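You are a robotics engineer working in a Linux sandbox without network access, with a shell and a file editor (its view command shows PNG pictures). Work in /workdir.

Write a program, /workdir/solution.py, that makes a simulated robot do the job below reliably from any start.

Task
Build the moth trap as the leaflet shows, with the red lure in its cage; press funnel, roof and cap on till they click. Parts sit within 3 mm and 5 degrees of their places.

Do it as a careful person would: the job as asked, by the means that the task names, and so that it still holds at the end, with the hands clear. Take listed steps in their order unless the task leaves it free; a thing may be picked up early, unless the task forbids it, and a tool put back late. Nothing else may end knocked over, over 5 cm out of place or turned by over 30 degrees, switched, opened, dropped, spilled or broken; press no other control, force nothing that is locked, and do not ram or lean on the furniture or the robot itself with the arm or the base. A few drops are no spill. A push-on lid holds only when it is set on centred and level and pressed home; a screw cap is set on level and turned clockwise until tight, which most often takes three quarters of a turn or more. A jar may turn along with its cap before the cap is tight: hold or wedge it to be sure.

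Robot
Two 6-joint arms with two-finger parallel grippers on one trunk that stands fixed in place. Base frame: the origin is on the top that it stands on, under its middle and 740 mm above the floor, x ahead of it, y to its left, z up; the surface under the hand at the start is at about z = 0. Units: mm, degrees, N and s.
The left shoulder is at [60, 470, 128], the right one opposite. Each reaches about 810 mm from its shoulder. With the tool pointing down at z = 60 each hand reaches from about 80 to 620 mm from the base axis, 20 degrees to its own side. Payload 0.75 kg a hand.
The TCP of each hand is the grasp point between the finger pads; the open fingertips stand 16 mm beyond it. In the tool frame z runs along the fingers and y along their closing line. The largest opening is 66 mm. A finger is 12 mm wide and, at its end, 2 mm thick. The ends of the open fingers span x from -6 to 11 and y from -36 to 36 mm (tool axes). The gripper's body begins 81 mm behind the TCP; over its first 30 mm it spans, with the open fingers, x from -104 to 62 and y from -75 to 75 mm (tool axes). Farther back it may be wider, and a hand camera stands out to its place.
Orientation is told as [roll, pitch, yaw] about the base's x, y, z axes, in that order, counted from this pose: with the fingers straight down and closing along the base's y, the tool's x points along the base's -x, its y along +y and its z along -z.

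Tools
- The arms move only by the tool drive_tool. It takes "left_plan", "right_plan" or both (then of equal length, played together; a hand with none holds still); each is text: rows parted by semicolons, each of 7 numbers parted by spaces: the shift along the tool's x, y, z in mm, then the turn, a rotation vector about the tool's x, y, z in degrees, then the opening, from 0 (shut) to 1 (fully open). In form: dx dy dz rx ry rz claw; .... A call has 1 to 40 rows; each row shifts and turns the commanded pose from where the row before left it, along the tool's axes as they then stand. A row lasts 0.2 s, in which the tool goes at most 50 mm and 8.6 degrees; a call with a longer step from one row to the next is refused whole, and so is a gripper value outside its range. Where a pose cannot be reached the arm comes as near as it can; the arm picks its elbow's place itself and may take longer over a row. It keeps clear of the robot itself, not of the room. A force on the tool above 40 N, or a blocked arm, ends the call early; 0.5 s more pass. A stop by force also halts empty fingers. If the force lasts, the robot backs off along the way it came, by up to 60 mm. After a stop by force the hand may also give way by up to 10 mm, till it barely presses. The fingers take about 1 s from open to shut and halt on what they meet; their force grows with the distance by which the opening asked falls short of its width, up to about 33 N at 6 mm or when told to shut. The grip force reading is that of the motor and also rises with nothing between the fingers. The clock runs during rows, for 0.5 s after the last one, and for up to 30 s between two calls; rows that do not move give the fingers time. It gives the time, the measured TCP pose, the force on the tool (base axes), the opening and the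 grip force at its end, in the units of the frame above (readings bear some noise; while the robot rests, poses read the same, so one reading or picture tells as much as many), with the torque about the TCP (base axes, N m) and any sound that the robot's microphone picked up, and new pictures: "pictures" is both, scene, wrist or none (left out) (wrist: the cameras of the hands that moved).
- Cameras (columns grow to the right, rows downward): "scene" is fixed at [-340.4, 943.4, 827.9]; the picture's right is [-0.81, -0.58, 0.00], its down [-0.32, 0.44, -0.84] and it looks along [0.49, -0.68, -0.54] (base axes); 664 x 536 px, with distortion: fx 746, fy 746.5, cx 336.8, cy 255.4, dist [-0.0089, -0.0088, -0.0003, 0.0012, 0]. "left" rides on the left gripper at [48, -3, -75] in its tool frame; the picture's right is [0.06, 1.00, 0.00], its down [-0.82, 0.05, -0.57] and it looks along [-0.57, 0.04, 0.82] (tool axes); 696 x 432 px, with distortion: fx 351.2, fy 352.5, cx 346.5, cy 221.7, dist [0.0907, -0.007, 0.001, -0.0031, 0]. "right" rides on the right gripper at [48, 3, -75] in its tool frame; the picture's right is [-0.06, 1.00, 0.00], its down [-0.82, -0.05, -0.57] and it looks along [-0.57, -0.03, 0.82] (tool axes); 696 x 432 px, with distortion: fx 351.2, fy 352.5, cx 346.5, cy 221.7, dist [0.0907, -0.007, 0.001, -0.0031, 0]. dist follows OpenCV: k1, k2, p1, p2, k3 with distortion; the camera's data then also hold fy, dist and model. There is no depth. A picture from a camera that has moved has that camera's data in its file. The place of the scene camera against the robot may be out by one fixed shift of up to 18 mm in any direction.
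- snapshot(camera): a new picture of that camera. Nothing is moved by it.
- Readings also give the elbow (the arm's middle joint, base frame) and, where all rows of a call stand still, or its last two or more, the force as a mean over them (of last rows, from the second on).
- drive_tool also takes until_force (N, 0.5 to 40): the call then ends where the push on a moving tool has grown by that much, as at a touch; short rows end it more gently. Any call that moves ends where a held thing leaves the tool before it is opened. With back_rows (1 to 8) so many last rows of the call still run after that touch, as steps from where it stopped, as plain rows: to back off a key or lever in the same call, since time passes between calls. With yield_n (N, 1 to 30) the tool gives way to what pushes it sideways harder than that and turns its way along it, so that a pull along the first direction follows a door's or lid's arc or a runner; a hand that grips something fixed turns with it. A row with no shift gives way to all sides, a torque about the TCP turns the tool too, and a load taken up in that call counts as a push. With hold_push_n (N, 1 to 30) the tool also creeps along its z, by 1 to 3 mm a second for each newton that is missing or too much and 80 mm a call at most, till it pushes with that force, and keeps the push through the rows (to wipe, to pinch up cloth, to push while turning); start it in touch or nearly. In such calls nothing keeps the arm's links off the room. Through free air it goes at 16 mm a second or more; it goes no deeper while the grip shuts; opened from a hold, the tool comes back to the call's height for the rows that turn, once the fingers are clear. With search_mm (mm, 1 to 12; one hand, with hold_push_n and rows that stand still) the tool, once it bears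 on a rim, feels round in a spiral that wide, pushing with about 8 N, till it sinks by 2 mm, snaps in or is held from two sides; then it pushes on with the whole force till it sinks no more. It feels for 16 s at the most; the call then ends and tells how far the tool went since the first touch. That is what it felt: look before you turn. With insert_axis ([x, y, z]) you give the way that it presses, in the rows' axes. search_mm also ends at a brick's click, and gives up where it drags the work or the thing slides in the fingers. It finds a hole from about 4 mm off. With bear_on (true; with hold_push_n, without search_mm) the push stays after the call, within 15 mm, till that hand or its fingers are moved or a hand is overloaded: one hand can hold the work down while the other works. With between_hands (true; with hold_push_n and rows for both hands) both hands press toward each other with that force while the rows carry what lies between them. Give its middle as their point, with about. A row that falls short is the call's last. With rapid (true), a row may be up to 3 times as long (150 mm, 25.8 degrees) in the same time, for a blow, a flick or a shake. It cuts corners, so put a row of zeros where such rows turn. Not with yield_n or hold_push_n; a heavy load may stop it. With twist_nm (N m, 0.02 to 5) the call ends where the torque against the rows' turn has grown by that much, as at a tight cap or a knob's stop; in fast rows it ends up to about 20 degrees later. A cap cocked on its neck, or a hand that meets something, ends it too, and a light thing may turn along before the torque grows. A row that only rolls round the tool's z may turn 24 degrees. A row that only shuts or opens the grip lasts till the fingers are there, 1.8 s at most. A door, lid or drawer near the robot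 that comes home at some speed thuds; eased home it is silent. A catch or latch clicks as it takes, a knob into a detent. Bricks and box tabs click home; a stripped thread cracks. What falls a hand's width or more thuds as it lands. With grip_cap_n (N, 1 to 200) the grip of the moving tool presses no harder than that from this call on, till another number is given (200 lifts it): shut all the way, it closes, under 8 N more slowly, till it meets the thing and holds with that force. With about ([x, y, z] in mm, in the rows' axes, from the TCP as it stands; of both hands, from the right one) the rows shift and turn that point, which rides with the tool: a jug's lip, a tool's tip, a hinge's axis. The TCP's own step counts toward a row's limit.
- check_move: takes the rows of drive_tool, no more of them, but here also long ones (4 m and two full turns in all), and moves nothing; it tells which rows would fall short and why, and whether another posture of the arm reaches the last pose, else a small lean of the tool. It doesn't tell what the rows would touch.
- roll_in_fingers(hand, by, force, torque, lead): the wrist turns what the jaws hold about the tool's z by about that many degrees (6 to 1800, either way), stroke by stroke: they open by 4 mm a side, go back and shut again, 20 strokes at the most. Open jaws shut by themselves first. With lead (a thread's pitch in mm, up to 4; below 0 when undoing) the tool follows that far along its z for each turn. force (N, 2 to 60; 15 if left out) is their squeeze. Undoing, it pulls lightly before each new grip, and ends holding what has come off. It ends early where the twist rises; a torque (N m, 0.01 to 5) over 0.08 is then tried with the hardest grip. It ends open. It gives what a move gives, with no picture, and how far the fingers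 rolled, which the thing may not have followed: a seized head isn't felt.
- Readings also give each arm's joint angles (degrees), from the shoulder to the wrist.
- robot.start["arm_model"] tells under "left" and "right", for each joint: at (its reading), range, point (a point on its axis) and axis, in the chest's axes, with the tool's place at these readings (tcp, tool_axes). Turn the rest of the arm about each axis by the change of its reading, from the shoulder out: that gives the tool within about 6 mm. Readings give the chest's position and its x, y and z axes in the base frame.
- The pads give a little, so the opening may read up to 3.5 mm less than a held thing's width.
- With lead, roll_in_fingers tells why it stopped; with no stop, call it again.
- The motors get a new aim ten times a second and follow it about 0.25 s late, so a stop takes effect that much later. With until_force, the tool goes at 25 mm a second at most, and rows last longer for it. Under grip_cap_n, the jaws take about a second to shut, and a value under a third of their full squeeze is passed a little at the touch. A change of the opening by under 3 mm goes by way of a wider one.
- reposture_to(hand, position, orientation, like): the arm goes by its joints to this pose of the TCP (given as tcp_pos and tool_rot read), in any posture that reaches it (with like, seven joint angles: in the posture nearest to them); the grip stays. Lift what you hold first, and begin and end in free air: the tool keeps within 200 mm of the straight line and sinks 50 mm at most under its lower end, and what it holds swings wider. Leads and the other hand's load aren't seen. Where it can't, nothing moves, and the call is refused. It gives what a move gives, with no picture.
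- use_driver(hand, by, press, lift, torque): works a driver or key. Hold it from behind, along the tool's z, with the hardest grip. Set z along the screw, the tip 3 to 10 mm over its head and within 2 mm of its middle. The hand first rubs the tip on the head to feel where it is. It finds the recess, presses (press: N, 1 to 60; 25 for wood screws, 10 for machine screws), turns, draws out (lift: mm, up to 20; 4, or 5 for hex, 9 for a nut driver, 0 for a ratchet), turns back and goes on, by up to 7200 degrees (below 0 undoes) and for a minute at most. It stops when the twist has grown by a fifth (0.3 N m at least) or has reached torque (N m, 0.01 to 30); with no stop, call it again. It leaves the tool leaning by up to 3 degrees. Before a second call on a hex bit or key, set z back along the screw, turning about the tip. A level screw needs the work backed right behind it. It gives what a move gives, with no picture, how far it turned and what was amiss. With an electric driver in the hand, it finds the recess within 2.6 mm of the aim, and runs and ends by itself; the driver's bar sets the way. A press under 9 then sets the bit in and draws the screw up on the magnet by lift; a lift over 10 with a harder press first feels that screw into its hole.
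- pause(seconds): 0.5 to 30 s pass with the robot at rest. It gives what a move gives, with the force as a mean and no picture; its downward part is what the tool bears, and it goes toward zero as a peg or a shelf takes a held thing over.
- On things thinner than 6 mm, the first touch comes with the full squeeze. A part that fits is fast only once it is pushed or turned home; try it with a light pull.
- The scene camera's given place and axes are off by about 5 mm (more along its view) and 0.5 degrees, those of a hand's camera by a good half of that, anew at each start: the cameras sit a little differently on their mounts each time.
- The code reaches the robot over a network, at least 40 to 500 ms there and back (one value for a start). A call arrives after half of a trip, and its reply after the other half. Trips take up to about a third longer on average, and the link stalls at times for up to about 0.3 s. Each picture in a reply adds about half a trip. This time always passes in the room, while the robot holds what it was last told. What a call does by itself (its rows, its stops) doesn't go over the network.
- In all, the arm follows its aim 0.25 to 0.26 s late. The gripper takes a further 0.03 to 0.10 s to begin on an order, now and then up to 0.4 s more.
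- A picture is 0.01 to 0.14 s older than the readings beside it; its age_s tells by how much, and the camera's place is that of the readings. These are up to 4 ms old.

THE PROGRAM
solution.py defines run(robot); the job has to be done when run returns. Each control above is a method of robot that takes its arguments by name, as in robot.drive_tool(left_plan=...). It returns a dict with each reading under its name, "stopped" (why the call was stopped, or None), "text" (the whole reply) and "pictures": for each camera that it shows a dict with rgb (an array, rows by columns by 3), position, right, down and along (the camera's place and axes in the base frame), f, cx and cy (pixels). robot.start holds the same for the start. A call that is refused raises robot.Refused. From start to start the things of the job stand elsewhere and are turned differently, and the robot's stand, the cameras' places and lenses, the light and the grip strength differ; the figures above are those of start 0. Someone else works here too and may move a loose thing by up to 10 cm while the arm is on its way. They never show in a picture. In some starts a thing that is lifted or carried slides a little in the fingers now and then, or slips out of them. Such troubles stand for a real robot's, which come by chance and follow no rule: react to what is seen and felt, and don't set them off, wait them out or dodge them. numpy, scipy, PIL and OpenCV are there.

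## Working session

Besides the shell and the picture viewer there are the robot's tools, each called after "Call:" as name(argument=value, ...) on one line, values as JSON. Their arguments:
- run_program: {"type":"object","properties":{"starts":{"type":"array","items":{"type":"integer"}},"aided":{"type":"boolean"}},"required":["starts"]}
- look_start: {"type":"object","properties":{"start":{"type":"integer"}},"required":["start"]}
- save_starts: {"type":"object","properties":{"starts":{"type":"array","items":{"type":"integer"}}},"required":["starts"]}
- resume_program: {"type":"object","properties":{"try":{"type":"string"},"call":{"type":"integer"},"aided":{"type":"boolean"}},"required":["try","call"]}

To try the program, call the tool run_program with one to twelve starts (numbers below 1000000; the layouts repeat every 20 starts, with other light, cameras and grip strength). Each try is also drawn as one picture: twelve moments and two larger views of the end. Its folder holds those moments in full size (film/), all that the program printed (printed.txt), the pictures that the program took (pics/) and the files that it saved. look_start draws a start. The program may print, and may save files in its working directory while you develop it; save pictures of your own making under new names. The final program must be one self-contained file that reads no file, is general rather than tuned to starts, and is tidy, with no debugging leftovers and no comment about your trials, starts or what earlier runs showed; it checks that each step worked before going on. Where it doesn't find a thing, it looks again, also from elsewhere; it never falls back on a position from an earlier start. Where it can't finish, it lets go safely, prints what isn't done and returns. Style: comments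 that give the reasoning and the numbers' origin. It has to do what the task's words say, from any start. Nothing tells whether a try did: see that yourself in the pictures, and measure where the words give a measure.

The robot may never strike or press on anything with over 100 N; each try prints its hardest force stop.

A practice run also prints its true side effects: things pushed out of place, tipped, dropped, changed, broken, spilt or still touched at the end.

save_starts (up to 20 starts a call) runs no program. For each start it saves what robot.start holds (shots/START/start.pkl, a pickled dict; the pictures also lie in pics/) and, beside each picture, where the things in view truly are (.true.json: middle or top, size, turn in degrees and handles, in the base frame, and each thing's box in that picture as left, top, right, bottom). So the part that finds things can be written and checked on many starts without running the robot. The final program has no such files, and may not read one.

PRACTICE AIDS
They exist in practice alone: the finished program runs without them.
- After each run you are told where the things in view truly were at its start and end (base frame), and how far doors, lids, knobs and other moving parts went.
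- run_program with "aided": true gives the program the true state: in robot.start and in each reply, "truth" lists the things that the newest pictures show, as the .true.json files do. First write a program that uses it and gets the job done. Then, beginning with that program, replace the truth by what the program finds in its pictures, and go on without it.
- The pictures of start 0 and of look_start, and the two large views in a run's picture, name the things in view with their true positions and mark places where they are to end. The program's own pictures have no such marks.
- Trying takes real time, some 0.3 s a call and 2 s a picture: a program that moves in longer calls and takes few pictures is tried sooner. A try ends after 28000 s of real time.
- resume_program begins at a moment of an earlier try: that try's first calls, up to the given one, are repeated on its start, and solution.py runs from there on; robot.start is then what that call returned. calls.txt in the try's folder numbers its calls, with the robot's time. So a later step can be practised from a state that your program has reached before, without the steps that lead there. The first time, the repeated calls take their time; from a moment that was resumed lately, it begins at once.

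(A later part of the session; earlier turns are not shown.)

```bash
cd /workdir; cat dev/src/c_world.py
```

```text
# ----------------------------------------------------------------------------
# What is where. One Kalman filter holds the errors of both arms, those of the
# cameras and the parts' poses, so that every picture also calibrates the arm.
# ----------------------------------------------------------------------------

MOUNT_SPREAD = np.array([2.8, 1.5, 2.8, 0.3, 0.3, 0.3])     # as told of the hand cameras
DRIFT_SPREAD = np.array([0.6, 0.6, 0.6, 0.08, 0.08, 0.08])  # what the arm's model leaves over
ARM_SPREAD = np.r_[0.8, 0.8, 1.2, 2, 2, 3,      # zero errors of the joints; 2 to 6 degrees in all
                   3, 3, 1.5, 0.4, 0.4,         # shift and tilt of the arm's foot
                   1, 1,                        # lengths of the two long links
                   0.3, 0.3,                    # sag of shoulder and elbow, stretched out level
                   DRIFT_SPREAD, MOUNT_SPREAD]
DRIFT, MOUNT = slice(15, 21), slice(21, 27)
SCENE_SPREAD = np.array([12, 12, 12, 0.5, 0.5, 0.5])
MEASURED = ("seen", "moved")
SURPRISE = 30.0     # a squared error that is far beyond chance for six degrees of freedom


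def least_error(view, shape, place):
    """Covariance of a fitted pose however many edges there are: model and lens are only so good.

    Distance and lean toward the camera show only in the size and the ellipses of the outline.
    """
    middle = place[:3, :3] @ shape.middle
    sight = place[:3, 3] + middle - view.pose[:3, 3]
    pixel = norm(sight) / view.focal[0]
    share = (0.15 + 0.3 * pixel) / shape.radius     # the outline's error against its size
    nod = share * np.cross(sight, place[:3, 2]) / norm(sight)
    modes = np.array([[*sight * max(share / 3, 1 / view.focal[0]), 0, 0, 0],
                      [*np.cross(middle, nod), *np.degrees(nod)]])
    return modes.T @ modes + np.diag(spread_of(0.1 + 0.2 * pixel, 8 / shape.radius, 0.15) ** 2)


class World:
    def __init__(self, start):
        self.slots, spreads = {}, []
        for name, spread in [("left", ARM_SPREAD), ("right", ARM_SPREAD), ("scene", SCENE_SPREAD),
                             *[(name, np.ones(6)) for name in SHAPES]]:
            self.slots[name] = len(spreads) + np.arange(len(spread))
            spreads.extend(spread)
        self.state, self.cov = np.zeros(len(spreads)), np.diag(np.square(spreads))
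        self.parent, self.origin = {}, {}       # a part rides on a hand, a part or the table (None)
        self.joints, self.read, self.gap = {}, {}, {}
        self.catches = 0                        # those heard to snap shut, less those heard to pop open
        self.note(start)
        self.given_mount = {side: inv(self.read[side]) @ View(side, start["pictures"][side]).given
                            for side in SIDES}
        self.mount_known = set()
        self.tones = {camera: [] for camera in start["pictures"]}
        self.leaflet = None
        self.lost = set()                       # parts that are no longer where they were last seen
        self.strayed = set()                    # parts that have been lost at some time
        self.askew = set()                      # fallen parts that may lie on others, in any pose
        self.grasps = {side: [] for side in SIDES}      # the tool poses that have been tried

    def note(self, reply):
        """Takes over the readings of a reply."""
        heard = reply.get("heard") or ""
        self.catches += heard.count("snap") - heard.count("pop")
        for side in SIDES:
            if side + "_tcp_pos" not in reply:
                continue
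            roll, pitch, yaw = reply[side + "_tool_rot"]
            read = pose(reply[side + "_tcp_pos"],
                        rot(yaw * UP) @ rot(pitch * Y_AXIS) @ rot(roll * X_AXIS) @ FINGERS_DOWN)
            # What the model leaves over changes with the posture, over some 200 mm or 50 degrees.
            way = norm(between(self.read.get(side, read), read) * [1, 1, 1, 4, 4, 4])
            keep, slot = np.exp(-(way + 3) / 200), self.slots[side][DRIFT]
            self.state[slot] *= keep
            self.cov[slot] *= keep
            self.cov[:, slot] *= keep
            self.cov[slot, slot] += (1 - keep ** 2) * DRIFT_SPREAD ** 2
            self.read[side], self.gap[side] = read, reply[side + "_finger_gap"]
            self.joints[side] = np.delete(reply[side + "_joint angles"], 2)     # the third is a dummy

    def true_tool(self, side, read, joints, state):
        error = state[self.slots[side]]
        lever = np.sin(np.radians([joints[1] + 11, joints[1] + joints[2]]))
        bent = joints + error[:6] + np.r_[0, error[13] * lever.mean(), error[14] * lever[1], 0, 0, 0]
        foot = pose(SHOULDER[side])
        foot = nudged(foot, np.r_[error[6:11], 0]) @ inv(foot)
        # The joints read to 0.1 degrees only, so they give just the correction to the finer pose.
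        tool = foot @ forward(side, bent, error[11:13])[2] @ inv(forward(side, joints)[2]) @ read
        return nudged(tool, error[DRIFT])

    def reading_for(self, side, tool):
        """What the arm must read for its tool to be truly there."""
        read = tool
        for _ in range(3):
            joints = inverse(side, read)
            joints = self.joints[side] if joints is None else joints
            read = read @ inv(self.true_tool(side, read, joints, self.state)) @ tool
        return read

    def place(self, name, state=None):
        """The true pose of a hand or a part."""
        state = self.state if state is None else state
        if name is None:
            return np.eye(4)
        if name in SIDES:
            return self.true_tool(name, self.read[name], self.joints[name], state)
        return self.place(self.parent[name], state) @ self.relative(name, state)

    def relative(self, name, state=None):
        """The pose of a part on what carries it."""
        return nudged(self.origin[name], (self.state if state is None else state)[self.slots[name]])

    def mount(self, side, state):
        return nudged(self.given_mount[side], state[self.slots[side][MOUNT]])

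    def camera(self, view, state):
        if view.camera == "scene":
            return nudged(view.given, state[self.slots["scene"]])
        return self.place(view.camera, state) @ self.mount(view.camera, state)

    def chain(self, name):
        """The part and all that carries it."""
        return [name] + (self.chain(self.parent[name]) if self.parent.get(name) else [])

    def stack(self, name):
        """All the parts that ride on this hand or part, and the part itself."""
        return [other for other in self.parent if name in self.chain(other)]

    def places(self, without=None):
        return {name: self.place(name) for name in self.parent if name != without}

    def jacobian(self, function, names):
        """Of a function of the state that depends on these hands, cameras and parts only."""
        index = np.unique(np.concatenate([self.slots[name] for name in names]))
        result = slopes(lambda step: function(self.state + np.bincount(index, step, len(self.state))),
                        len(index))
        full = np.zeros((len(result), len(self.state)))
        full[:, index] = result
        return full

    def free(self, name):
        """Whether the part can shift and turn in all ways, not just slide on the table."""
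        return bool(self.parent[name]) or name in self.askew

    def put(self, name, parent, relative, spread, askew=False):
        """Forgets what was known of a part and starts afresh."""
        slot = self.slots[name]
        self.parent[name], self.origin[name] = parent, relative
        self.askew = self.askew | {name} if askew else self.askew - {name}
        self.state[slot] = self.cov[slot] = self.cov[:, slot] = 0
        self.loosen(name, spread)

    def loosen(self, name, spread):
        """Allows for a part having shifted; in a hand it turns about the pads."""
        slot = self.slots[name]
        lever = self.relative(name)[:3, 3] - TIP / 2 if self.parent[name] in SIDES else np.zeros(3)
        self.cov[np.ix_(slot, slot)] += pivoted(spread * (1 if self.free(name) else ON_TABLE), lever)

    def lose(self, name):
        """Until it is seen again, a loose part is taken to lie on the table below its last place."""
        self.put(name, None, SHAPES[name].settled(self.place(name)), spread_of(20, 3, 20), name in MARKED)
        self.lost.add(name)
        self.strayed.add(name)

    def doubt(self, name, base):
        """The standard error, across the level, of where one hand or part is against another."""
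        jacobian = self.jacobian(lambda state: (self.place(name, state) - self.place(base, state))[:2, 3],
                                 self.chain(name) + self.chain(base))
        return np.sqrt(np.linalg.eigvalsh(jacobian @ self.cov @ jacobian.T)[-1])

    def correct(self, jacobian, innovation, noise):
        gain = self.cov @ jacobian.T @ np.linalg.inv(jacobian @ self.cov @ jacobian.T + noise)
        self.state = self.state + gain @ innovation
        self.cov = self.cov - gain @ jacobian @ self.cov
        self.cov = (self.cov + self.cov.T) / 2

    def measure_mount(self, view):
        side, shifts = view.camera, 1.5 * np.diag(MOUNT_SPREAD)[:3]
        for guess in (np.zeros(6), *shifts, *-shifts):
            step = fit_mount(view, self.given_mount[side], self.gap[side], guess)
            if step is not None:
                slot = self.slots[side][MOUNT]
                self.correct(np.eye(len(self.state))[slot], step - self.state[slot],
                             np.diag(spread_of(0.4, 0.2, 0.2) ** 2))
                self.mount_known.add(side)
                return

    def open_view(self, camera, picture):
        view = View(camera, picture)
        if camera in SIDES and camera not in self.mount_known and self.gap[camera] > 60:
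            self.measure_mount(view)
        view.pose = self.camera(view, self.state)
        balls = [link for side in SIDES if side != camera
                 for link in arm_balls(side, self.joints[side], self.place(side), self.gap[side])]
        view.hide_balls(np.vstack([MAST, *ARM_FEET.values(), *balls]))
        if camera in SIDES:
            view.hide_fingers(self.mount(camera, self.state), self.gap[camera])
        view.robot = np.isfinite(view.clutter)
        if self.leaflet is not None:
            view.hide_balls(moved(self.leaflet, LEAFLET_BALLS))
        view.sort_colours(self.tones[camera])
        return view

    def see(self, camera, picture):
        """Takes in a picture. Its verdicts tell which parts were seen, had moved or were gone."""
        view = self.open_view(camera, picture)
        view.verdicts = {}
        for name in SHAPES:     # the large ones first: they tell most about the camera's pose
            if name in self.parent:
                view.verdicts[name] = self.track(view, name)
        for name in SHAPES:
            root, verdict = self.chain(name)[-1], view.verdicts.get(name)
            if root in SIDES or self.shows(view.verdicts, root):
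                self.lost.discard(root)
                continue
            if verdict == "gone":
                self.lost.add(root)
                self.strayed.add(root)
            # A large part may have been moved far and still cover much of its old place.
            wanted = name not in self.parent or root in self.lost or name not in SMALL and verdict != "hidden"
            if wanted and self.search(view, name):
                view.verdicts[name] = "moved"
                self.lost.discard(root)
        for name in ("cage", "cap"):
            if (name in self.strayed and self.parent[name] != "roof" and view.verdicts.get(name) in MEASURED
                    and wrong_way_up(view, name, self.place(name), self.places(name))):
                place, shape = SHAPES[name].reversed(self.relative(name)), SHAPES[name]
                self.put(name, self.parent[name], place if self.free(name) else shape.settled(place),
                         spread_of(3, 5, 5), name in self.askew)
                view.verdicts[name] = "moved"
                print("   REVERSED", name)  # DEV
        return view

    def shows(self, verdicts, root):
        """Whether this part, or one that rides on it, was measured."""
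        return any(verdicts.get(name) in MEASURED for name in self.stack(root))

    def track(self, view, name):
        """Measures a part near where it is thought to be.

        It is "seen" there or has "moved"; where its edges can't be measured, its colour tells
        whether it is "there" or "gone". None means that the picture doesn't tell, though the place
        is not "hidden".
        """
        shape, expected, others = SHAPES[name], self.place(name), self.places(name)
        shown, agrees, spills, _ = Match(view, name, expected, others).judge()
        if shown < 0.1:
            return "hidden"
        by_colour = ("gone" if shown > 0.4 and agrees < 0.55 else
                     "there" if shown > 0.3 and agrees > 0.85 and spills < 0.15 else None)
        names = [view.camera] + self.chain(name)

        def apparent(state):    # a wrong camera pose looks like a displaced part
            return view.pose @ inv(self.camera(view, state)) @ self.place(name, state)

        jacobian = self.jacobian(lambda state: between(expected, apparent(state)), names)

        def weigh(fit):
            """The fit as a measurement, and its squared distance from what was expected, in standard errors."""
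            rows, innovation = fit.rows @ jacobian, fit.values - fit.rows @ between(fit.pose, expected)
            noise = np.eye(len(rows)) + fit.rows @ least_error(view, shape, fit.pose) @ fit.rows.T
            return (rows, innovation, noise), innovation @ np.linalg.solve(rows @ self.cov @ rows.T + noise, innovation)

        tight = 4 * jacobian @ self.cov @ jacobian.T + 0.3 ** 2 * np.eye(6)
        # The fit must be free to show a part that was pushed or has slid in the fingers.
        spread = tight + np.diag((spread_of(4, 3, 3) if self.free(name) else spread_of(15, 1, 3) * ON_TABLE) ** 2)
        scale = view.focal[0] / norm(apply(expected, shape.middle) - view.pose[:3, 3])
        reach = np.clip(scale * np.sqrt(np.linalg.eigvalsh(spread[:3, :3])[-1]), 5, 60)
        start = slide_to_match(view, name, expected, others, spread, reach)
        shown, agrees, spills, _ = Match(view, name, start, others).judge()
        if agrees < 0.6 or spills > 0.4:
            return by_colour
        fit, verdict = fit_edges(view, name, start, others, spread), "seen"
        if fit is None or fit.share < 0.5:
            return by_colour
        view.notes = getattr(view, 'notes', []) + [(name, round(shown, 2), round(agrees, 2), round(spills, 2), round(fit[3], 2), round(weigh(fit)[1], 1))]  # DEV
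        if weigh(fit)[1] > SURPRISE:
            # So free a fit may also lock onto shading; one from the expected place comes first.
            near = fit_edges(view, name, expected, others, tight)
            held = self.chain(name)[-1] in SIDES
            view.notes += [(name, 0, 0, 0, round(near[3], 2), round(weigh(near)[1], 1))] if near else []  # DEV
            if near is not None and near.share > max(fit.share - 0.2, 0.5) and weigh(near)[1] < SURPRISE:
                fit = near
            elif shown > 0.3 and fit.share > 0.65 if held else shown > 0.5 and fit.share > 0.8:
                verdict = "moved"
                for size in (1, 2, 4, 8, 15):   # no more is forgotten than it takes to explain the picture
                    if weigh(fit)[1] > SURPRISE / 3:
                        self.loosen(name if held else self.chain(name)[-1], spread_of(size, size, size))
            else:
                return None
        self.correct(*weigh(fit)[0])
        view.pose = self.camera(view, self.state)
        return verdict

    def candidates(self, view, name, height):
        """Places where the part might be, each with whether it would lie askew there."""
        def places(tilts, bearings, floor, count=4):
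            return likely_places(view, name, SHAPES[name].rests(tilts, bearings, floor), count)

        if name in MARKED and name in self.askew:       # it may lean on anything, up to the posts' tips
            return [(place, True) for floor in (0, 85, 170) for tilts in ([0, 25], [50, 80])
                    for place in places(tilts, 12, floor, 2)]
        tilts = [0]
        if name in self.lost and name not in MARKED:    # it may have toppled; the lure's ends are alike
            tilts = SHAPES[name].rest_tilts[:2 if name == "lure" else 3]
        found = [(place, False) for angle in tilts for place in places([angle], 18, height)]
        if name in self.lost and name in SMALL and "roof" in self.parent:
            top = apply(self.place("roof"), 16 * UP)
            found += [(place, True) for angle in tilts for place in places([angle], 18, top[2])
                      if norm((place[:3, 3] - top)[:2]) < SHAPES["roof"].radius]
        return found

    def search(self, view, name):
        """Looks for a part anywhere in the picture. Tells whether it was found."""
        root = self.chain(name)[-1]
        on_root = inv(self.place(root)) @ self.place(name) if root != name else ORIGIN
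        others = {other: place for other, place in self.places().items()
                  if self.chain(other)[-1] not in {root, *self.lost}}
        # Others move things by 10 cm at most.
        near = self.place(name) if name in self.parent and root not in self.lost else None
        fits = [(try_place(view, name, place, others, askew), askew)
                for place, askew in self.candidates(view, name, on_root[2, 3])
                if near is None or norm((place - near)[:2, 3]) < 130]
        fit, askew = max(fits, key=lambda item: item[0].support if item[0] else 0, default=(None, False))
        if fit is None:
            return False
        before = dict(self.parent), dict(self.origin), self.askew, self.state.copy(), self.cov.copy()
        place = fit.pose if askew else SHAPES[root].settled(fit.pose @ inv(on_root))
        self.put(root, None, place, spread_of(25, 8, 8), askew)
        if self.track(view, name) in MEASURED:
            return True
        self.parent, self.origin, self.askew, self.state, self.cov = before
        return False
```

```bash
cd /workdir; cat dev/src/d_arm.py
```

```text
# ----------------------------------------------------------------------------
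# Moving an arm
# ----------------------------------------------------------------------------

# Measured by turning the joints to and fro, and by pressing on the table: how many degrees friction
# keeps each joint behind its aim; how far it sags; and its stiffness in N m for a degree.
PLAY = np.array([0.12, 0.62, 0.5, 0.15, 0.2, 0.15])
SAG = np.array([0, 0.05, 0.3, 0, 0, 0])
STIFFNESS = np.array([5, 5.5, 5, 2, 2, 2])
SHOULDER_JOINT, WRIST_JOINTS = 1, slice(3, 6)
TOUCH = 7.0     # N; friction alone makes the upward force read up to 5
POISE = 5.0     # the height from which a part is aimed at its opening


class Trouble(Exception):
    """A step that did not work."""


class Missing(Trouble):
    """A part that a full search did not bring up."""


def other_side(side):
    return SIDES[1 - SIDES.index(side)]


def radial(side, point):
    return bearing(point - SHOULDER[side])


class Room:
    """What an arm must keep clear of: table, leaflet, mast, the other arm and the parts."""

    def __init__(self, world, side, places=None, alone=False):
        self.side, self.leaflet = side, world.leaflet
        self.places = places if places is not None else {
            name: place for name, place in world.places().items() if world.chain(name)[-1] != side}
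        other = other_side(side)
        # By check_move, an arm gives its own foot a berth that is some 30 mm wider.
        self.balls = np.vstack([MAST, *ARM_FEET.values(), [*SHOULDER[side], 98]])
        self.other = np.zeros((0, 4)) if alone else np.vstack(arm_balls(
            other, world.joints[other], world.place(other), world.gap[other]))

    def distance(self, balls, floor=0.0):
        """The least distance of the balls from anything, with the table counted at the height floor."""
        points = balls[:, :3]
        away = (cdist(points, self.balls[:, :3]) - self.balls[:, 3]).min(1)
        away = np.minimum(away, points[:, 2] - floor)
        if self.leaflet is not None:
            away = np.minimum(away, leaflet_distance(apply(inv(self.leaflet), points)) - LEAFLET_DOUBT)
        return min([(away - balls[:, 3]).min()] + [SHAPES[name].distance(moved(inv(place), balls))
                                                   for name, place in self.places.items()])

    def in_sight(self, eye, target, spare):
        """Whether nothing stands between the two, up to spare mm from the target."""
        balls = rod(eye, target + spare * (eye - target) / norm(eye - target), 5)
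        return self.distance(balls) > 0 and (cdist(balls[:, :3], self.other[:, :3]) > self.other[:, 3]).all()

    def clearance(self, tool, gap, load=None, floor=0.0):
        """The least distance of arm, hand and load (balls, tool frame) from anything."""
        joints = inverse(self.side, tool)
        if not within_range(joints, 2):
            return -np.inf
        links = [moved(tool, load)] if load is not None else []
        links += arm_balls(self.side, joints, tool, gap)
        balls = np.vstack(links)
        between_arms = cdist(balls[:, :3], self.other[:, :3]) - self.other[:, 3] - balls[:, 3:]
        # The upper arm starts in its own foot, so it is checked against the other arm only.
        return min(self.distance(np.vstack(links[:-1]), floor), between_arms.min(initial=np.inf))


def within_range(joints, spare):
    """With so many degrees to spare for the joints' errors: 4 to work there, 2 to pass through.

    Elbow and wrist must keep well off their straight postures, at 11 and 0 degrees.
    """
    return joints is not None and bool((abs(joints - JOINT_RANGE.mean(0)) < np.ptp(JOINT_RANGE, axis=0) / 2 - spare).all()
                                       and joints[2] > 17 + 4 * spare and joints[4] > 3 * spare)


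def line(start, end, stride=20.0):
    """Poses along the straight way, without the start."""
    step = between(start, end)
    count = int(max(norm(step[:3]), 4 * norm(step[3:])) / stride) + 1
    return [nudged(start, step * (i + 1) / count) for i in range(count)]


def swing(side, start, end):
    """Poses along the way on which all joints turn evenly, without the start."""
    first, last = inverse(side, start), inverse(side, end)
    count = int(max(abs(last - first) * [2.5, 2.5, 1.5, 1, 1, 1]) / 6) + 1
    return [forward(side, joints)[2] for joints in np.linspace(first, last, count + 1)[1:]]


def climb(side, tool, clearance):
    """Poses from this one up to 440 mm. Where straight up is tight or out of reach, a stride also
    goes in, out or aside, or leans the hand outward, which draws the wrist in."""
    path = [tool]
    while path[-1][2, 3] < 440:
        out = outward(radial(side, path[-1][:3, 3]))
        across, best, best_worth = np.cross(UP, out), None, -np.inf
        for penalty, (ahead, aside, lean) in enumerate(((0, 0, 0), (0, 0, 5), (-15, 0, 0), (-15, 0, 5), (0, 15, 0),
                                                       (0, -15, 0), (15, 0, 0), (-35, 0, 0))):
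            if best_worth >= 28 - penalty:
                break
            tool = nudged(path[-1], np.r_[20 * UP + ahead * out + aside * across, -lean * across])
            worth = min(clearance(tool), 28) - penalty
            if worth > best_worth:
                best, best_worth = tool, worth
        if best is None:
            break
        path.append(best)
    return path


class Arm:
    def __init__(self, robot, world, side):
        self.robot, self.world, self.side = robot, world, side
        self.claw, self.reply, self.heard, self.view = 1.0, {}, "", None
        self.handle = None          # the part by which it holds its load
        self.watches = None         # the part in the other hand that it has come to look at
        self.aim, self.sag = world.read[side], SAG.copy()   # the aim is the commanded pose

    @property
    def tool(self):
        return self.world.place(self.side)

    @property
    def gap(self):
        return self.world.gap[self.side]

    @property
    def held(self):
        return next((name for name, parent in self.world.parent.items() if parent == self.side), None)

    @property
    def slipped(self):
        """The thinnest hold, the pot's rim, keeps the fingers 4 mm apart."""
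        return self.held is not None and self.gap < 1.5

    def load(self):
        """What the hand carries, as points in the tool frame."""
        points = [apply(inv(self.tool) @ self.world.place(name), SHAPES[name].hull)
                  for name in self.world.stack(self.side)]
        return np.pad(np.vstack(points), [(0, 0), (0, 1)]) if points else None

    @property
    def angles(self):
        """Worked back from the tool's pose, which reads finer than the joints."""
        return inverse(self.side, self.world.read[self.side])

    @property
    def push(self):
        """How hard the tool is pushed up."""
        return self.reply[self.side + "_ft_force"][2]

    def play(self, aims):
        """Commands these poses, one a row, with the grip as it is set."""
        for first in range(0, len(aims), 40):
            batch = [self.aim, *aims[first:first + 40]]
            steps = [inv(before) @ after for before, after in zip(batch, batch[1:])]
            plan = "; ".join(" ".join(f"{v:.3f}" for v in [*step[:3, 3], *rotvec(step[:3, :3]), self.claw])
                             for step in steps)
            self.reply = self.robot.drive_tool(**{self.side + "_plan": plan})
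            self.world.note(self.reply)
            self.heard += self.reply.get("heard") or ""
            halted = self.reply["stopped"] or "out of reach" in self.reply["text"] and "out of reach"
            self.aim = self.world.read[self.side] if halted else batch[-1]
            if self.slipped:
                raise Trouble(f"the {self.held} slipped out of the fingers")
            if halted:
                raise Trouble(f"the {self.side} arm was stopped ({halted})")

    def set_claw(self, opening):
        self.claw = opening / OPENING
        self.play([self.aim] * 3)

    def turn_joints(self, targets, anew=False):
        """Takes the joints through these angles, each with its aim ahead by its play.

        A joint that is not to turn is held by its friction: it is aimed where it stands if its play
        is wide or all aims are set anew, else it keeps its aim.
        Returns by how much the turned joints missed.
        """
        at, turned, aims = self.angles, np.zeros(6, bool), [self.aim]
        aim = np.where((PLAY > 0.3) | anew, at - self.sag, inverse(self.side, self.aim))
        for angles in targets:
            turns = abs(angles - at) > 0.05
            aim = np.where(turns, angles - self.sag + np.sign(angles - at) * PLAY, aim)
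            at, turned = np.where(turns, angles, at), turned | turns
            aims += line(aims[-1], forward(self.side, aim)[2], 33)
        self.play(aims[1:] + aims[-1:])
        return turned * (self.angles - at)

    def turn_freely(self, targets):
        """The same in free air, where a miss teaches the sag. Up to 0.3 degrees of it is chance."""
        miss = self.turn_joints(targets)
        if self.push < TOUCH:
            self.sag += np.sign(miss) * np.maximum(np.minimum(abs(miss) / 2, 0.2), abs(miss) - 0.5)

    def way(self, path, stride):
        """Joint angles through these true poses, at most stride mm apart."""
        angles = [inverse(self.side, self.world.reading_for(self.side, tool))
                  for start, end in zip([self.tool, *path], path) for tool in line(start, end, stride)]
        if any(row is None for row in angles):
            raise Trouble(f"the {self.side} arm can't reach that far")
        return angles

    def move(self, *path):
        self.watches = None
        self.turn_freely(self.way(path, 22 if self.held else 30))

    def rise(self, height):
        """Straight up, as far as it reaches. No height just takes the push off, so that no joint creeps."""
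        while height > 0 and not within_range(inverse(self.side, raised(self.tool, height)), 3):
            height -= 5
        self.turn_joints(self.way([raised(self.tool, max(height, 0))], 12), anew=True)

    def settle(self, goal, tolerance):
        """Straight to a pose near by, and again while it is off. Tells whether it got near."""
        for _ in range(4):
            self.turn_freely(self.way([goal], 8))
            off = between(self.tool, goal)
            if max(norm(off[:2]), abs(off[2]) / 1.5, norm(off[3:])) < tolerance or self.push > TOUCH + 2:
                break
        print("   settle", _, off, self.push)  # DEV
        return norm(off[:3]) < tolerance + 3

    def levers(self, points):
        """How these points of the tool move for a degree of each joint: point, direction, joint."""
        angles = self.angles
        return slopes(lambda step: apply(forward(self.side, angles + step)[2], points), 6)

    def take_aim(self, goal, points, tolerance):
        """From just above a pose, trims the wrist till a dip will bring the tool's points onto it.

        Each joint sticks and then slips by some 0.3 degrees. That is 2.5 mm for the long links but
        only 1 mm for the wrist, so a few tries with the wrist alone land within half of that.
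        """
        for attempt in range(14):
            error, levers = apply(goal, points) - apply(self.tool, points), self.levers(points)
            # The dip's arc will take up the height and so shift the points a little.
            arc = levers[:, :2, SHOULDER_JOINT] / levers[:, 2:, SHOULDER_JOINT].mean()
            miss = error[:, :2] - arc * error[:, 2].mean()
            if np.linalg.norm(miss, axis=1).max() < tolerance * (1 + attempt / 12):
                break
            if error[:, 2].max() > -1.5 or abs(miss).max() > 4:
                self.settle(raised(goal, POISE), 2)
                continue
            effect = (levers[:, :2] - arc[..., None] * levers[:, 2].mean(0))[..., WRIST_JOINTS].reshape(-1, 3)
            angles = self.angles
            angles[WRIST_JOINTS] += np.linalg.solve(effect.T @ effect + 0.3 * np.eye(3), effect.T @ miss.ravel())
            self.turn_freely([angles])
        print("   aim", attempt, np.linalg.norm(miss, axis=1).max().round(2), error[:, 2].mean().round(1))  # DEV

    def dip(self, height):
        """Down to that height by the shoulder alone, whose jerks are nearly upright and so do no harm."""
        angles, lever = self.angles, self.levers(np.zeros((1, 3)))[0, 2, SHOULDER_JOINT]
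        step = np.eye(6)[SHOULDER_JOINT] * min(height - self.tool[2, 3], 0) / lever
        self.turn_joints([angles + step / 2, angles + step])

    def creep(self, goal):
        """Slowly to a pose near by, at which the hand may touch something."""
        self.turn_joints(self.way([goal], 4), anew=True)

    def press(self, goal, point, most):
        """To the goal, then bears straight down at a point of the tool. Tells whether that clicked.

        The cap clicks at about 12 N. From 15 N on, a sideways drift can pry the funnel's catch open,
        so the push grows by only 2 N at a time and each step leans against the drift.
        """
        self.creep(goal)
        for _ in range(most):
            print("   press", _, between(goal, self.tool), self.reply[self.side + "_ft_force"], self.heard)  # DEV
            if "snap" in self.heard or self.push > most or self.tool[2, 3] < goal[2, 3] - 6:
                break
            torques = -2 * self.levers(point[None])[0, 2] * np.degrees(1e-3)
            aim = forward(self.side, inverse(self.side, self.aim) + torques / STIFFNESS)[2]
            self.play([pose((goal - self.tool)[:3, 3] * [0.6, 0.6, 0]) @ aim] * 2)
        return "snap" in self.heard

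    def ways(self, goal, clearance):
        """Paths to try, the short ones first: up, across and down, and then also drawn in on top."""
        if inverse(self.side, goal) is None or inverse(self.side, self.tool) is None:
            return
        yield swing(self.side, self.tool, goal)
        climbs = [climb(self.side, end, clearance) for end in (self.tool, goal)]
        for pull, height in grid([0, 100, 200], [120, 200, 280, 360, 440]):
            up, down = ([tool for i, tool in enumerate(poses) if not i or tool[2, 3] < height + 10]
                        for poses in climbs)
            first, last = (pose(-pull * outward(radial(self.side, poses[-1][:3, 3]))) @ poses[-1]
                           for poses in (up, down))
            if clearance(first) > -np.inf and clearance(last) > -np.inf:
                yield (up[1:] + line(up[-1], first) + swing(self.side, first, last) + line(last, down[-1])
                       + down[-2::-1])

    def route(self, goal):
        """A clear way to the goal, or None."""
        room, load = Room(self.world, self.side), self.load()

        def clearance(tool):
            return room.clearance(tool, max(self.gap, self.claw * OPENING), load)

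        ends = [(end[:3, 3], clearance(end)) for end in (self.tool, goal)]
        best, best_score = None, -10
        for path in self.ways(goal, clearance):
            score = np.inf
            for tool in path:
                # 25 mm covers the arm's lag and cut corners; near the ends less has to do.
                wanted = min(25, *[0.8 * max(free, 0) + 0.1 * norm(tool[:3, 3] - at) for at, free in ends
                                   if free > -np.inf])
                score = min(score, clearance(tool) - wanted)
                if score <= best_score:
                    break
            else:
                best, best_score = path, score
                if score >= 0:
                    break
        return best

    def travel(self, goal):
        path = self.route(goal)
        if path is None:
            raise Trouble(f"the {self.side} arm finds no clear way")
        self.move(*path)

    def look(self):
        """Takes a picture and returns the verdicts on it."""
        self.view = self.world.see(self.side, self.robot.snapshot(camera=self.side)["pictures"][self.side])
        return self.view.verdicts

    def looking_at(self, target, distance, heading, slope):
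        """The tool pose whose camera sees the target below the fingertips, so far away and down."""
        # The camera's picture is free of the fingers from 3 to 27 degrees off the tool's axis.
        tool = tool_pose([0, 0, 0], heading, 90 - slope - 19)
        sight = rot(heading * UP) @ rot(slope * Y_AXIS) @ X_AXIS
        eye = (tool @ self.world.given_mount[self.side])[:3, 3]
        return pose(target - distance * sight - eye, tool[:3, :3])

    def viewpoints(self, target, spare, distances, slopes_down, turns):
        """Free poses with a clear view of the target: for each turn off the arm's line, the best."""
        room = Room(self.world, self.side)
        for turn in turns:
            for slope, distance in grid(slopes_down, distances):
                tool = self.looking_at(target, distance, radial(self.side, target) + turn, slope)
                eye = (tool @ self.world.given_mount[self.side])[:3, 3]
                if (within_range(inverse(self.side, tool), 4) and room.clearance(tool, OPENING) > 22
                        and room.in_sight(eye, target, spare)):
                    yield tool
                    break

    def look_from(self, tool):
        """The verdicts on a picture from there; none if there is no way."""
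        path = self.route(tool)
        if path is None:
            return {}
        self.move(*path)
        return self.look()
```

```bash
cd /workdir; cat dev/src/e_plan.py; cat dev/xdev.py; cat dev/xdrop.py; cat dev/xp_head.py; cat dev/xp_pop.py
```

```text
# ----------------------------------------------------------------------------
# How the parts are held and where they go
# ----------------------------------------------------------------------------

# The spot that the pads pinch: its distance from the part's axis, its height and the part's width there;
# and how far the fingertips reach past it. The pot is taken by its rim, the funnel by a post, the roof
# by its boss and the cage by its collar.
Hold = namedtuple("Hold", "radius height width depth")
HOLDS = {"pot": Hold(63, 98, 4.4, 10), "funnel": Hold(POST_CIRCLE, 58, 12, 10), "roof": Hold(0, 26.5, 42, 5),
         "cage": Hold(0, 41, 31, 11), "lure": Hold(0, 18, 13, 5), "cap": Hold(0, 17, 42, 9)}

# In the leaflet's order: what a part sits on and how high; how far above that it enters its tight fit;
# and how far above that it is let go, as the fingers can't follow. Parts that click go all the way.
Seat = namedtuple("Seat", "base height entry release")
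SEATS = {"funnel": Seat("pot", 97, 8, 0), "roof": Seat("funnel", 78, 9.5, 0),
         "cage": Seat("roof", 0, 40, 16), "lure": Seat("cage", 2, 51, 46), "cap": Seat("roof", 32, 10, 0)}

# The parts that click, the weakest catch first: the most force to use, twice what it should take or more,
# and a spot (distance from the axis, height) on which fingertips can press the fitted part.
Catch = namedtuple("Catch", "force radius height")
CATCHES = {"funnel": Catch(18, 57, 35.5), "roof": Catch(22, 40, 17.3), "cap": Catch(26, 0, 25.5)}
HOVER = 30.0        # the height over a part or its entry from which the hand comes straight down
RELEASE = 14.0      # by how much the fingers open to let go

Grasp = namedtuple("Grasp", "cost side tool opening")


def awkwardness(side, tool):
    """Zero for a hand that leans away from its shoulder by 20 degrees, which suits both the table
    and the top of the trap; it grows with a turned wrist and a stretched elbow."""
    joints = inverse(side, tool)
    if not within_range(joints, 4):
        return np.inf
    easy = tool_pose(tool[:3, 3], radial(side, tool[:3, 3]), 20)
    turn = rotvec(easy[:3, :3].T @ tool[:3, :3])
    return norm(turn * [1 / 15, 1 / 12, 1 / 40]) + max(50 - joints[2], 0) / 10


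def tightness(clearance, least, ample):
    return np.inf if clearance < least else 4 * max(ample - clearance, 0) / (ample - least)


def grips(name, place):
    """Tool poses that hold the part. The gripper's body clears the table at leans of -40 to 50 degrees."""
    hold, toppled = HOLDS[name], name in SMALL and tilt(place) > 45
    pad = TIP - hold.depth * UP
    turns = bearing(place[:3, 2]) + np.array([0, 180]) if toppled and tilt(place) < 135 else np.arange(0, 360, 15)
    for turn, lean in grid(turns, np.arange(-10 if tilt(place) < 10 else -40, 51, 10)):
        tool = tool_pose([0, 0, 0], turn, lean)
        if not toppled:
            tool = pose(turn=place[:3, :3]) @ tool
        # Rim and posts are pinched from inside and outside, so that the pads bear the overhang.
        for angle in (turn + 90, turn - 90) if hold.radius else (0,):
            if name == "funnel":
                if abs(wrap(angle - 45, 90)) > 30:
                    continue
                angle -= wrap(angle - 45, 90)
            tool[:3, 3] = apply(place, hold.radius * outward(angle) + hold.height * UP) - tool[:3, :3] @ pad
            lowest = (apply(tool, FINGER[:, :3])[:, 2] - FINGER[:, 3]).min()
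            yield raised(tool, max(1 - lowest, 0))


def best_grasp(world, name, places, afterward):
    """The best way to take a part, or None; afterward(side, tool) is the cost of what follows."""
    def repeats(side, tool):    # a grasp is needed again only if it has failed, so others gain on it
        return sum(norm(between(earlier, tool)) < 20 for earlier in world.grasps[side])

    options = sorted(((awkwardness(side, tool) + 2 * repeats(side, tool), side, tool)
                      for tool in grips(name, places[name]) for side in SIDES), key=lambda option: option[0])
    rest = {other: place for other, place in places.items() if other != name}
    rooms = {side: Room(world, side, rest, alone=True) for side in SIDES}
    best, later = Grasp(20, None, None, 0), {}
    for cost, side, tool in options:
        if cost > best.cost:
            break
        # Grasps that differ only by a turn about the part's axis lead on alike, but for the roof.
        held = inv(tool) @ places[name]
        kind = (side, *np.round(held[:3, 2:].ravel(), 1), round(held[1, 0], 2) * (name == "roof"))
        for opening in sorted({OPENING, min(HOLDS[name].width + 18, OPENING)}, reverse=True):
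            total = cost + (opening < OPENING) + later.get(kind, 0)
            free = np.inf
            for height in (0, HOVER, 2 * HOVER):
                if total + tightness(free, 3, 18) < best.cost:
                    # The table's height is known best: 3 mm over it do as well as 18 from the rest.
                    free = min(free, rooms[side].clearance(raised(tool, height), opening, floor=-15))
            total += tightness(free, 3, 18)
            if total < best.cost and all(SHAPES[name].distance(moved(
                    inv(places[name]) @ raised(tool, height), hand_balls(opening))) > 0.5 for height in (0, 12, 25, 45)):
                if kind not in later:
                    later[kind] = afterward(side, tool)
                    total += later[kind]
                if total < best.cost:
                    best = Grasp(total, side, tool, opening)
    return best if best.side else None


def best_turn_at(room, name, goal, held, heights, four_ways=False):
    """Cost and turn about the goal's axis with which the hand best brings a part there.

    held is the part's pose in the tool frame; the hand must be free at both heights over the goal.
    """
    options = []
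    # One of the free turns lays the fingers' closing line along the goal's y, which is level.
    for turn in range(0, 360, 90) if four_ways else np.arange(90, 450, 15) - bearing(held[1, :3]):
        tools = [raised(goal @ pose(turn=rot(turn * UP)), height) @ inv(held) for height in heights]
        options.append((max(awkwardness(room.side, tool) for tool in tools), turn, tools))
    best, width = (np.inf, None), HOLDS[name].width
    for cost, turn, (low, high) in sorted(options, key=lambda option: option[0]):
        if cost >= best[0]:
            break
        cost += tightness(room.clearance(high, width), 5, 15) + tightness(
            min(room.clearance(low, gap, floor=-2) for gap in (width, width + RELEASE)), 0.5, 3)
        if cost < best[0]:
            best = cost, turn
    return best


def seating(world, side, name, places, held):
    """Cost and turn for putting a held part in its seat. The roof fits in four turns only."""
    seat = SEATS[name]
    room = Room(world, side, {other: place for other, place in places.items() if other != name}, alone=True)
    return best_turn_at(room, name, places[seat.base] @ pose(seat.height * UP), held,
                        (seat.release, seat.entry + HOVER), name == "roof")


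def plan_fitting(world, name, places):
    """The best grasp with which a part can go straight into its seat, or None."""
    return best_grasp(world, name, places, lambda side, tool: seating(
        world, side, name, places, inv(tool) @ places[name])[0])


def plan_push(world, name):
    """Side and tool pose with which shut fingers bear on a fitted part, or None.

    They point toward its axis, so leaning they also reach under the roof.
    """
    catch, options = CATCHES[name], []
    for side in SIDES:
        room = Room(world, side, alone=True)
        for heading, lean in grid(range(0, 360, 10), range(0, 61, 10)):
            tool = tool_pose([0, 0, 0], heading, lean)
            spot = apply(world.place(name), catch.height * UP) - catch.radius * outward(heading)
            tool = pose(spot - apply(tool, TIP + 4 * X_AXIS * (lean > 0))) @ tool     # the tips' lower corner
            if awkwardness(side, tool) < 10:
                free = min(room.clearance(at, 0) for at in (raised(tool, 12), backed_off(tool)))
                options.append((awkwardness(side, tool) + tightness(free, 4, 10), side, tool))
    cost, side, tool = min(options, key=lambda option: option[0], default=(np.inf, None, None))
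    return (side, tool) if cost < np.inf else None


def backed_off(tool):
    return raised(tool, 12) @ pose(-50 * UP)


def cost_of_rest(world, names, places):
    """Of fitting these parts one after the other, with the trap growing where it stands."""
    places, total = dict(places), 0
    for name in names:
        grasp = plan_fitting(world, name, places)
        if grasp is None:
            return np.inf
        total += grasp.cost
        places[name] = places[SEATS[name].base] @ pose(SEATS[name].height * UP)
    return total


def elbow_room(world, spot, radius, places):
    """How far a disc on the table stands from the other things."""
    room = Room(world, SIDES[0], {}, alone=True)
    fixed = room.distance(np.array([[*spot, 0, radius]]), floor=-np.inf)
    return min([fixed] + [norm(apply(place, SHAPES[name].middle)[:2] - spot) - radius - SHAPES[name].radius
                          for name, place in places.items()])


import sys; sys.path.insert(0,'/workdir/dev')
from rec import Rec
_run=run
def run(robot):
    import traceback
    robot=Rec(robot,globals())
    try: _run(robot)
    except Exception as e:
        print('  '+traceback.format_exc().replace('\n','\n  '));robot.short.insert(0,'CRASH '+repr(e)[:100])
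    finally: robot.finish()


# practice only: lets every part fall once on its way to the trap, to exercise the recovery
import sys; sys.path.insert(0,'/workdir/dev')
from rec import Rec
_run=run
DROP={'funnel','roof','cage','lure','cap'}
_play=Arm.play
def play(self,aims):
    if self.held in DROP and len(aims)>9 and self.claw==0:
        name=self.held;DROP.discard(name)
        k=int(RNG.uniform(.35,1)*min(len(aims),38))
        batch=[self.aim,*aims[:k+1]];steps=[inv(a)@b for a,b in zip(batch,batch[1:])]
        op=min((self.gap+16)/66,1)
        plan="; ".join(" ".join(f"{v:.3f}" for v in [*s[:3,3],*rotvec(s[:3,:3]),0 if i<k-2 else op]) for i,s in enumerate(steps))
        self.reply=self.robot.drive_tool(**{self.side+'_plan':plan});self.world.note(self.reply);self.aim=self.world.read[self.side]
        print('DROP',name,k,len(aims),self.tool[:3,3].round(),'pot',self.world.place('pot')[:2,3].round())
        _play(self,[self.aim]*3)
        if self.gap>1.5: _play(self,[self.aim]*4)
        print('DROP failed');return _play(self,aims[k:])
    _play(self,aims)
Arm.play=play
def run(robot):
    import traceback
    global RNG
    RNG=np.random.default_rng(int(abs(robot.start['left_tcp_pos'][0])*10)+int(robot.start['pictures']['scene']['rgb'].sum()))
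    robot=Rec(robot,globals())
    try: _run(robot)
    except Exception as e:
        print('  '+traceback.format_exc().replace('\n','\n  '));robot.short.insert(0,'CRASH '+repr(e)[:100])
    finally:
        robot.short=[t for t in robot.short if 'slipped' not in t and 'DROP' not in t and ' None thud' not in t][-3:];robot.finish()
import numpy as np, cv2
def R(r):
    f=lambda v: cv2.Rodrigues(np.radians(np.array(v,float)))[0]
    return f([0,0,r[2]])@f([0,r[1],0])@f([r[0],0,0])@np.diag([-1,1,-1.])
def run(robot):
    r=robot.start
    def go(d,n=3,claw=0,side='left',**k):
        nonlocal r
        v=R(r[side+'_tool_rot']).T@np.array(d,float)/n
        r=robot.drive_tool(**{side+'_plan':'; '.join([' '.join(map(str,[*v,0,0,0,claw]))]*n)},**k)
        print(d,r[side+'_tcp_pos'],r[side+'_ft_force'],r[side+'_finger_gap'],r.get('heard') or '',r['stopped'] or '')
    import builtins
    xy=np.array(r['left_tcp_pos'][:2])+OFF
    for i in range(40):
        e=xy-r['left_tcp_pos'][:2]
        go(np.round([*np.clip(1.0*e,-2,2)+[0,0.5],-1.5],1))
        if 'pop' in (r.get('heard') or '') or r['left_ft_force'][2]>32: break
    print(r['left_moment'],r['left_tool_rot'])
    t=robot.snapshot(camera='scene');print('   ',[(t['name'].split()[1],t['centre']) for t in t['truth'] if 'leaf' not in t['name']])
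    go([0,-0.3*r['left_ft_force'][2],r['left_ft_force'][2]+25])
```

```bash
cd /workdir; sed -n 1,290p dev/src/f_job.py
```

```text
# ----------------------------------------------------------------------------
# The job
# ----------------------------------------------------------------------------

def mirrored(side, position, heading, lean):
    """A tool pose that is given for the left arm, for either."""
    return tool_pose(np.multiply(position, [1, -SENSE[side], 1]), -SENSE[side] * heading, lean)


class Job:
    def __init__(self, robot):
        self.robot, self.world = robot, World(robot.start)
        self.arms = {side: Arm(robot, self.world, side) for side in SIDES}
        self.to_fit = list(SEATS)

    def other(self, arm):
        return self.arms[other_side(arm.side)]

    # ---- looking ----

    def park(self, *arms):
        """High up on the arm's own side, with its camera on the middle of the table."""
        for first in arms or self.arms.values():
            for arm in (first, self.other(first), first):   # the other one may have to make way
                rest = mirrored(arm.side, [190, 330, 340], -55, 20)
                arm.claw = float(not arm.held)
                path = [] if norm(between(arm.tool, rest)) < 25 else arm.route(rest)
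                if path:
                    arm.move(*path)
                if arm is first and path is not None:
                    break

    def overview(self):
        return self.world.see("scene", self.robot.snapshot(camera="scene")["pictures"]["scene"])

    def survey(self):
        """Looks the table over from above the leaflet's height, which also calibrates the arms."""
        for camera in ("scene", *SIDES):
            self.world.see(camera, self.robot.start["pictures"][camera])
        for arm in self.arms.values():
            room = Room(self.world, arm.side)
            arm.move(*[tool for tool in climb(arm.side, arm.tool, lambda tool: room.clearance(tool, OPENING))
                       if tool[2, 3] < 350])
        views = []
        for arm in (self.arms["right"], self.arms["left"]):
            for position, heading, lean in (([300, 200, 340], -50, 15), ([170, 200, 340], -110, 0),
                                            ([200, 200, 340], 10, 25), ([190, 330, 340], -55, 20)):
                arm.travel(mirrored(arm.side, position, heading, lean))
                arm.look()
                views.append(arm.view)
        self.world.leaflet = find_leaflet([*views, self.overview()], self.world.places())

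    def known(self, name):
        return name in self.world.parent and self.world.chain(name)[-1] not in self.world.lost

    def free_arms(self, spot):
        """The nearer first."""
        return sorted((arm for arm in self.arms.values() if not arm.held),
                      key=lambda arm: norm(spot - SHOULDER[arm.side]))

    def find(self, name):
        """Unless the part's place is known, looks for it: first where it was, then everywhere."""
        if self.known(name):
            return
        near = self.world.place(name)[:3, 3] * [1, 1, 0] if name in self.world.parent else 250 * X_AXIS
        self.park()
        self.overview()
        table = grid(range(-100, 621, 60), range(-540, 541, 60), [20])
        for turn in (0, -50, 50):       # each round looks from another side
            spots = table[np.linalg.norm(table - near, axis=1).argsort()]
            while len(spots) and not self.known(name):
                spot, spots, arm = spots[0], spots[1:], self.free_arms(spots[0])[0]
                self.park(self.other(arm))
                tool = next(arm.viewpoints(spot, 40, [380, 440, 320], [70, 55, 85],
                                           turn + np.array([0, 35, -35, 80, -80])), None)
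                if tool is not None and arm.look_from(tool) and len(spots):
                    spots = spots[~in_view(arm.view, spots, self.world.places(name))]
        if not self.known(name):
            raise Missing(f"the {name} is nowhere to be seen")

    def inspect(self, name):
        """Looks at a part from near by till it is seen to stand still."""
        shape = SHAPES[name]
        for turn in (0, 35, -35, 70, -70):
            self.find(name)
            target = apply(self.world.place(name), shape.middle)
            for arm in self.free_arms(target):
                tool = next(arm.viewpoints(target, shape.radius + shape.height / 2,
                                           [240, 300, 360], [60, 75, 45], [turn]), None)
                if tool is not None:
                    verdict = arm.look_from(tool).get(name)
                    if verdict == "seen" or verdict == "moved" and arm.look().get(name) == "seen":
                        return
                    if turn:
                        self.world.lose(self.carrier(name))
                    break
        raise Trouble(f"there is no good view of the {name}")

    # ---- taking and putting down ----

    def carrier(self, name):
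        """What comes along when this part is lifted: the whole trap if it is fitted, else itself."""
        return name if name in self.to_fit else "pot"

    def take(self, name, plan):
        """Grips a part as plan() advises and lifts it. Returns the arm, or None if there is no plan."""
        world, width, root = self.world, HOLDS[name].width, self.carrier(name)
        for attempt in range(4):
            self.find(name)
            if attempt or name in world.askew or tilt(world.place(name)) > 45:
                self.inspect(name)
            grasp = plan()
            print("   plan", name, grasp and (round(grasp.cost, 1), grasp.side, round(tilt(grasp.tool @ pose(turn=FINGERS_DOWN))), round(tilt(world.place(name))), grasp.opening))  # DEV
            if grasp is None:
                return None
            world.grasps[grasp.side].append(grasp.tool)
            arm = self.arms[grasp.side]
            self.park(self.other(arm))
            if self.reach_for(arm, name, grasp):
                arm.rise(0)
                arm.set_claw(0)
                # The pads give by up to 3.5 mm; the pot's rim is only 4 mm thick.
                if max(width - 5, 1.5) < arm.gap < width + 4:
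                    world.put(root, arm.side, inv(arm.tool) @ world.place(root), spread_of(1.5, 4, 3))
                    arm.handle, arm.heard = name, ""
                    arm.rise(HOVER)
                    arm.look()
                    return arm
                print(f"The fingers missed the {name}.")
                arm.set_claw(grasp.opening)
            arm.rise(grasp.tool[2, 3] + 2 * HOVER - arm.tool[2, 3])
            arm.claw = 1.0
        raise Trouble(f"the {name} could not be gripped")

    def reach_for(self, arm, name, grasp):
        """Brings the open fingers round a part, looking on the way whether it is still there."""
        hold = inv(self.world.place(name)) @ grasp.tool

        def goal(height=0):
            return raised(self.world.place(name) @ hold, height)

        arm.claw = 1.0
        arm.travel(goal(2 * HOVER))
        self.world.loosen(self.carrier(name), spread_of(1.5, 1, 1))
        first = arm.look().get(name)    # from up here a hand that leans far looks over the part
        if first not in ("seen", "hidden") or norm(between(goal(), grasp.tool)) > 10:
            return False
        arm.claw = grasp.opening / OPENING
        arm.settle(goal(HOVER), 2)
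        second = arm.look().get(name)
        if second != "seen" and (first, second) != ("seen", "there") or norm(between(goal(), grasp.tool)) > 10:
            return False
        if not arm.settle(goal(3), 2) or arm.look().get(name) in ("moved", "gone"):
            return False
        near = arm.settle(goal(), 1.2)
        if near and name == "roof" and arm.push < TOUCH:
            arm.dip(goal(-3)[2, 3])     # its boss is low, so the fingertips go on till they touch
        print("   grip", near, between(goal(), arm.tool), arm.push)  # DEV
        return near

    def let_go(self, arm, parent, relative, spread):
        """Takes the push off, opens the fingers a little and draws the hand up."""
        arm.rise(0)
        self.world.put(arm.held, parent, relative, spread)
        width = arm.gap
        for _ in range(3):
            arm.set_claw(min(width + RELEASE, OPENING))
            if arm.gap > width + RELEASE / 2:
                break
            # The fingertips are caught in an opening, as in the cage's mouth, and would lift it.
            arm.set_claw(max(width - 4, 0))
            arm.rise(6)
        arm.rise(2 * HOVER)
        arm.set_claw(OPENING)

    def put_down(self, arm, stands):
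        """Sets what the hand holds on the table, in the first of these poses that it can reach."""
        world, root = self.world, arm.held
        self.measure_held(arm, arm.handle)
        room = Room(world, arm.side, alone=True)
        for stand in stands:
            cost, turn = best_turn_at(room, arm.handle, stand, world.relative(root), (0, HOVER))
            if cost < 15:
                break
        else:
            raise Trouble(f"there is no place to put the {root} down")

        def goal(height):
            return raised(stand @ pose(turn=rot(turn * UP)) @ inv(world.relative(root)), height)

        arm.travel(goal(HOVER))
        world.loosen(root, spread_of(1.5, 2, 2))
        arm.look()
        arm.settle(goal(POISE), 2)
        for depth in (3, 6, 9, 12):     # till the table stops it
            arm.dip(goal(-depth)[2, 3])
            if arm.push > TOUCH or arm.tool[2, 3] > goal(5 - depth)[2, 3]:
                break
        print("   put", depth, between(goal(0), arm.tool), arm.push)  # DEV
        self.let_go(arm, None, SHAPES[root].settled(world.place(root)), spread_of(4, 1, 4))
        arm.look()

    def measure_held(self, arm, name):
        """How the part hangs in the fingers, seen by the other hand if this one can't tell."""
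        other, target = self.other(arm), apply(self.world.place(name), SHAPES[name].middle)
        if arm.look().get(name) not in MEASURED:
            for tool in islice(other.viewpoints(target, SHAPES[name].radius + 40, [280, 340, 420, 520],
                                                [35, 50], [0, 30, -30]), 2):
                if other.look_from(tool).get(name) in MEASURED:
                    break
        self.park(other)

    def stands(self, root, side):
        """Poses on free spots of the table, the best first: upright, and on its side if it has toppled."""
        world, shape = self.world, SHAPES[root]
        place, joined = world.place(root), world.stack(root)
        others = {name: at for name, at in world.places().items() if name not in joined}
        radius = SHAPES["roof" if root == "pot" else root].radius
        turns = [rot(bearing(place[:3, 0]) * UP)] * (tilt(place) < 135)
        if tilt(place) > 45 and root in SMALL:
            turns += [rot(turn * UP) @ rot(shape.rest_tilts[1] * Y_AXIS) for turn in range(0, 360, 45)]
        # The trap belongs between the arms; loose parts on the given side of it, well away.
        favourite, ample = ([270, 0], 70) if root == "pot" else ([260, -200 * SENSE[side]], 110)
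        rated, spots = [], []
        for spot in grid(np.arange(120, 461, 20), np.arange(-340, 341, 20)):
            room = elbow_room(world, spot, radius, others)
            if room > 12:
                rated.append((norm((spot - favourite) * [0.5, 1]) - 2 * min(room, ample), spot))
        for _, spot in sorted(rated, key=lambda item: item[0]):
            if all(norm(spot - other) > 45 for other in spots):
                spots.append(spot)
                yield from (shape.grounded(turn, spot) for turn in turns)

    def rearrange(self, root, to_fit, gain=0):
        """Carries a loose part, or the trap, to where these parts are easier to fit by at least gain.

        Tells whether it did.
        """
        world = self.world
        joined, places = world.stack(root), world.places()
        now, options = cost_of_rest(world, to_fit, places), []
        if now < gain + 2:
            return False
        stands = self.stands(root, self.free_arms(places[root][:3, 3])[0].side)
        for stand in islice(stands, 4 if tilt(places[root]) < 45 else 18):
            after = {part: stand @ inv(places[root]) @ places[part] for part in joined}
            options.append((cost_of_rest(world, to_fit, {**places, **after}), stand))
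        # The trap is carried by its topmost part that is fast.
        handle = [part for part in SHAPES if part == root
                  or part in joined and part not in (*SMALL, *self.to_fit)][-1]
        for cost, stand in sorted(options, key=lambda option: option[0]):
            if cost >= now - gain:
                break

            def plan():
                places = world.places()
                rest = {part: place for part, place in places.items() if part not in joined}
                return best_grasp(world, handle, places, lambda side, tool: best_turn_at(
                    Room(world, side, rest, alone=True), handle, stand, inv(tool) @ places[root], (0, HOVER))[0])

            print("   rearrange", handle, round(now, 1), round(cost, 1), stand[:3, 3], stand[:3, 2])  # DEV
            arm = self.take(handle, plan)
            if arm:
                self.put_down(arm, chain([stand], self.stands(root, arm.side)))
                return True
        return False

    # ---- fitting ----

    def sight(self, arm, name, slack):
        """Looks with both hands till it is sure where the held part is against its seat.

        Since the last look, part and trap may have shifted by about slack.
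        """
        world, seat, other = self.world, SEATS[name], self.other(arm)
        world.loosen(name, spread_of(slack, slack, slack))
        world.loosen("pot", spread_of(slack, slack, slack))
        trap = world.place("pot")
        looks = [arm.look(), other.look()] if other.watches == name else [arm.look()]
        target = apply(world.place(seat.base), (seat.height + seat.entry + 10) * UP)
        views = other.viewpoints(target, 90, [230, 270, 320, 400, 500], [33, 22, 45], [35, -35, 0, 60, -60, 18, -18])
        for tool in chain(islice(views, 4), [None]):
            sure = len(looks) > 1 and world.shows(looks[-1], "pot") and world.doubt(name, seat.base) < 0.6
            if sure or "pot" in world.lost or norm(between(trap, world.place("pot"))[:3]) > 15:
                break
            if tool is None:
                looks.append(self.overview().verdicts)
            else:
```

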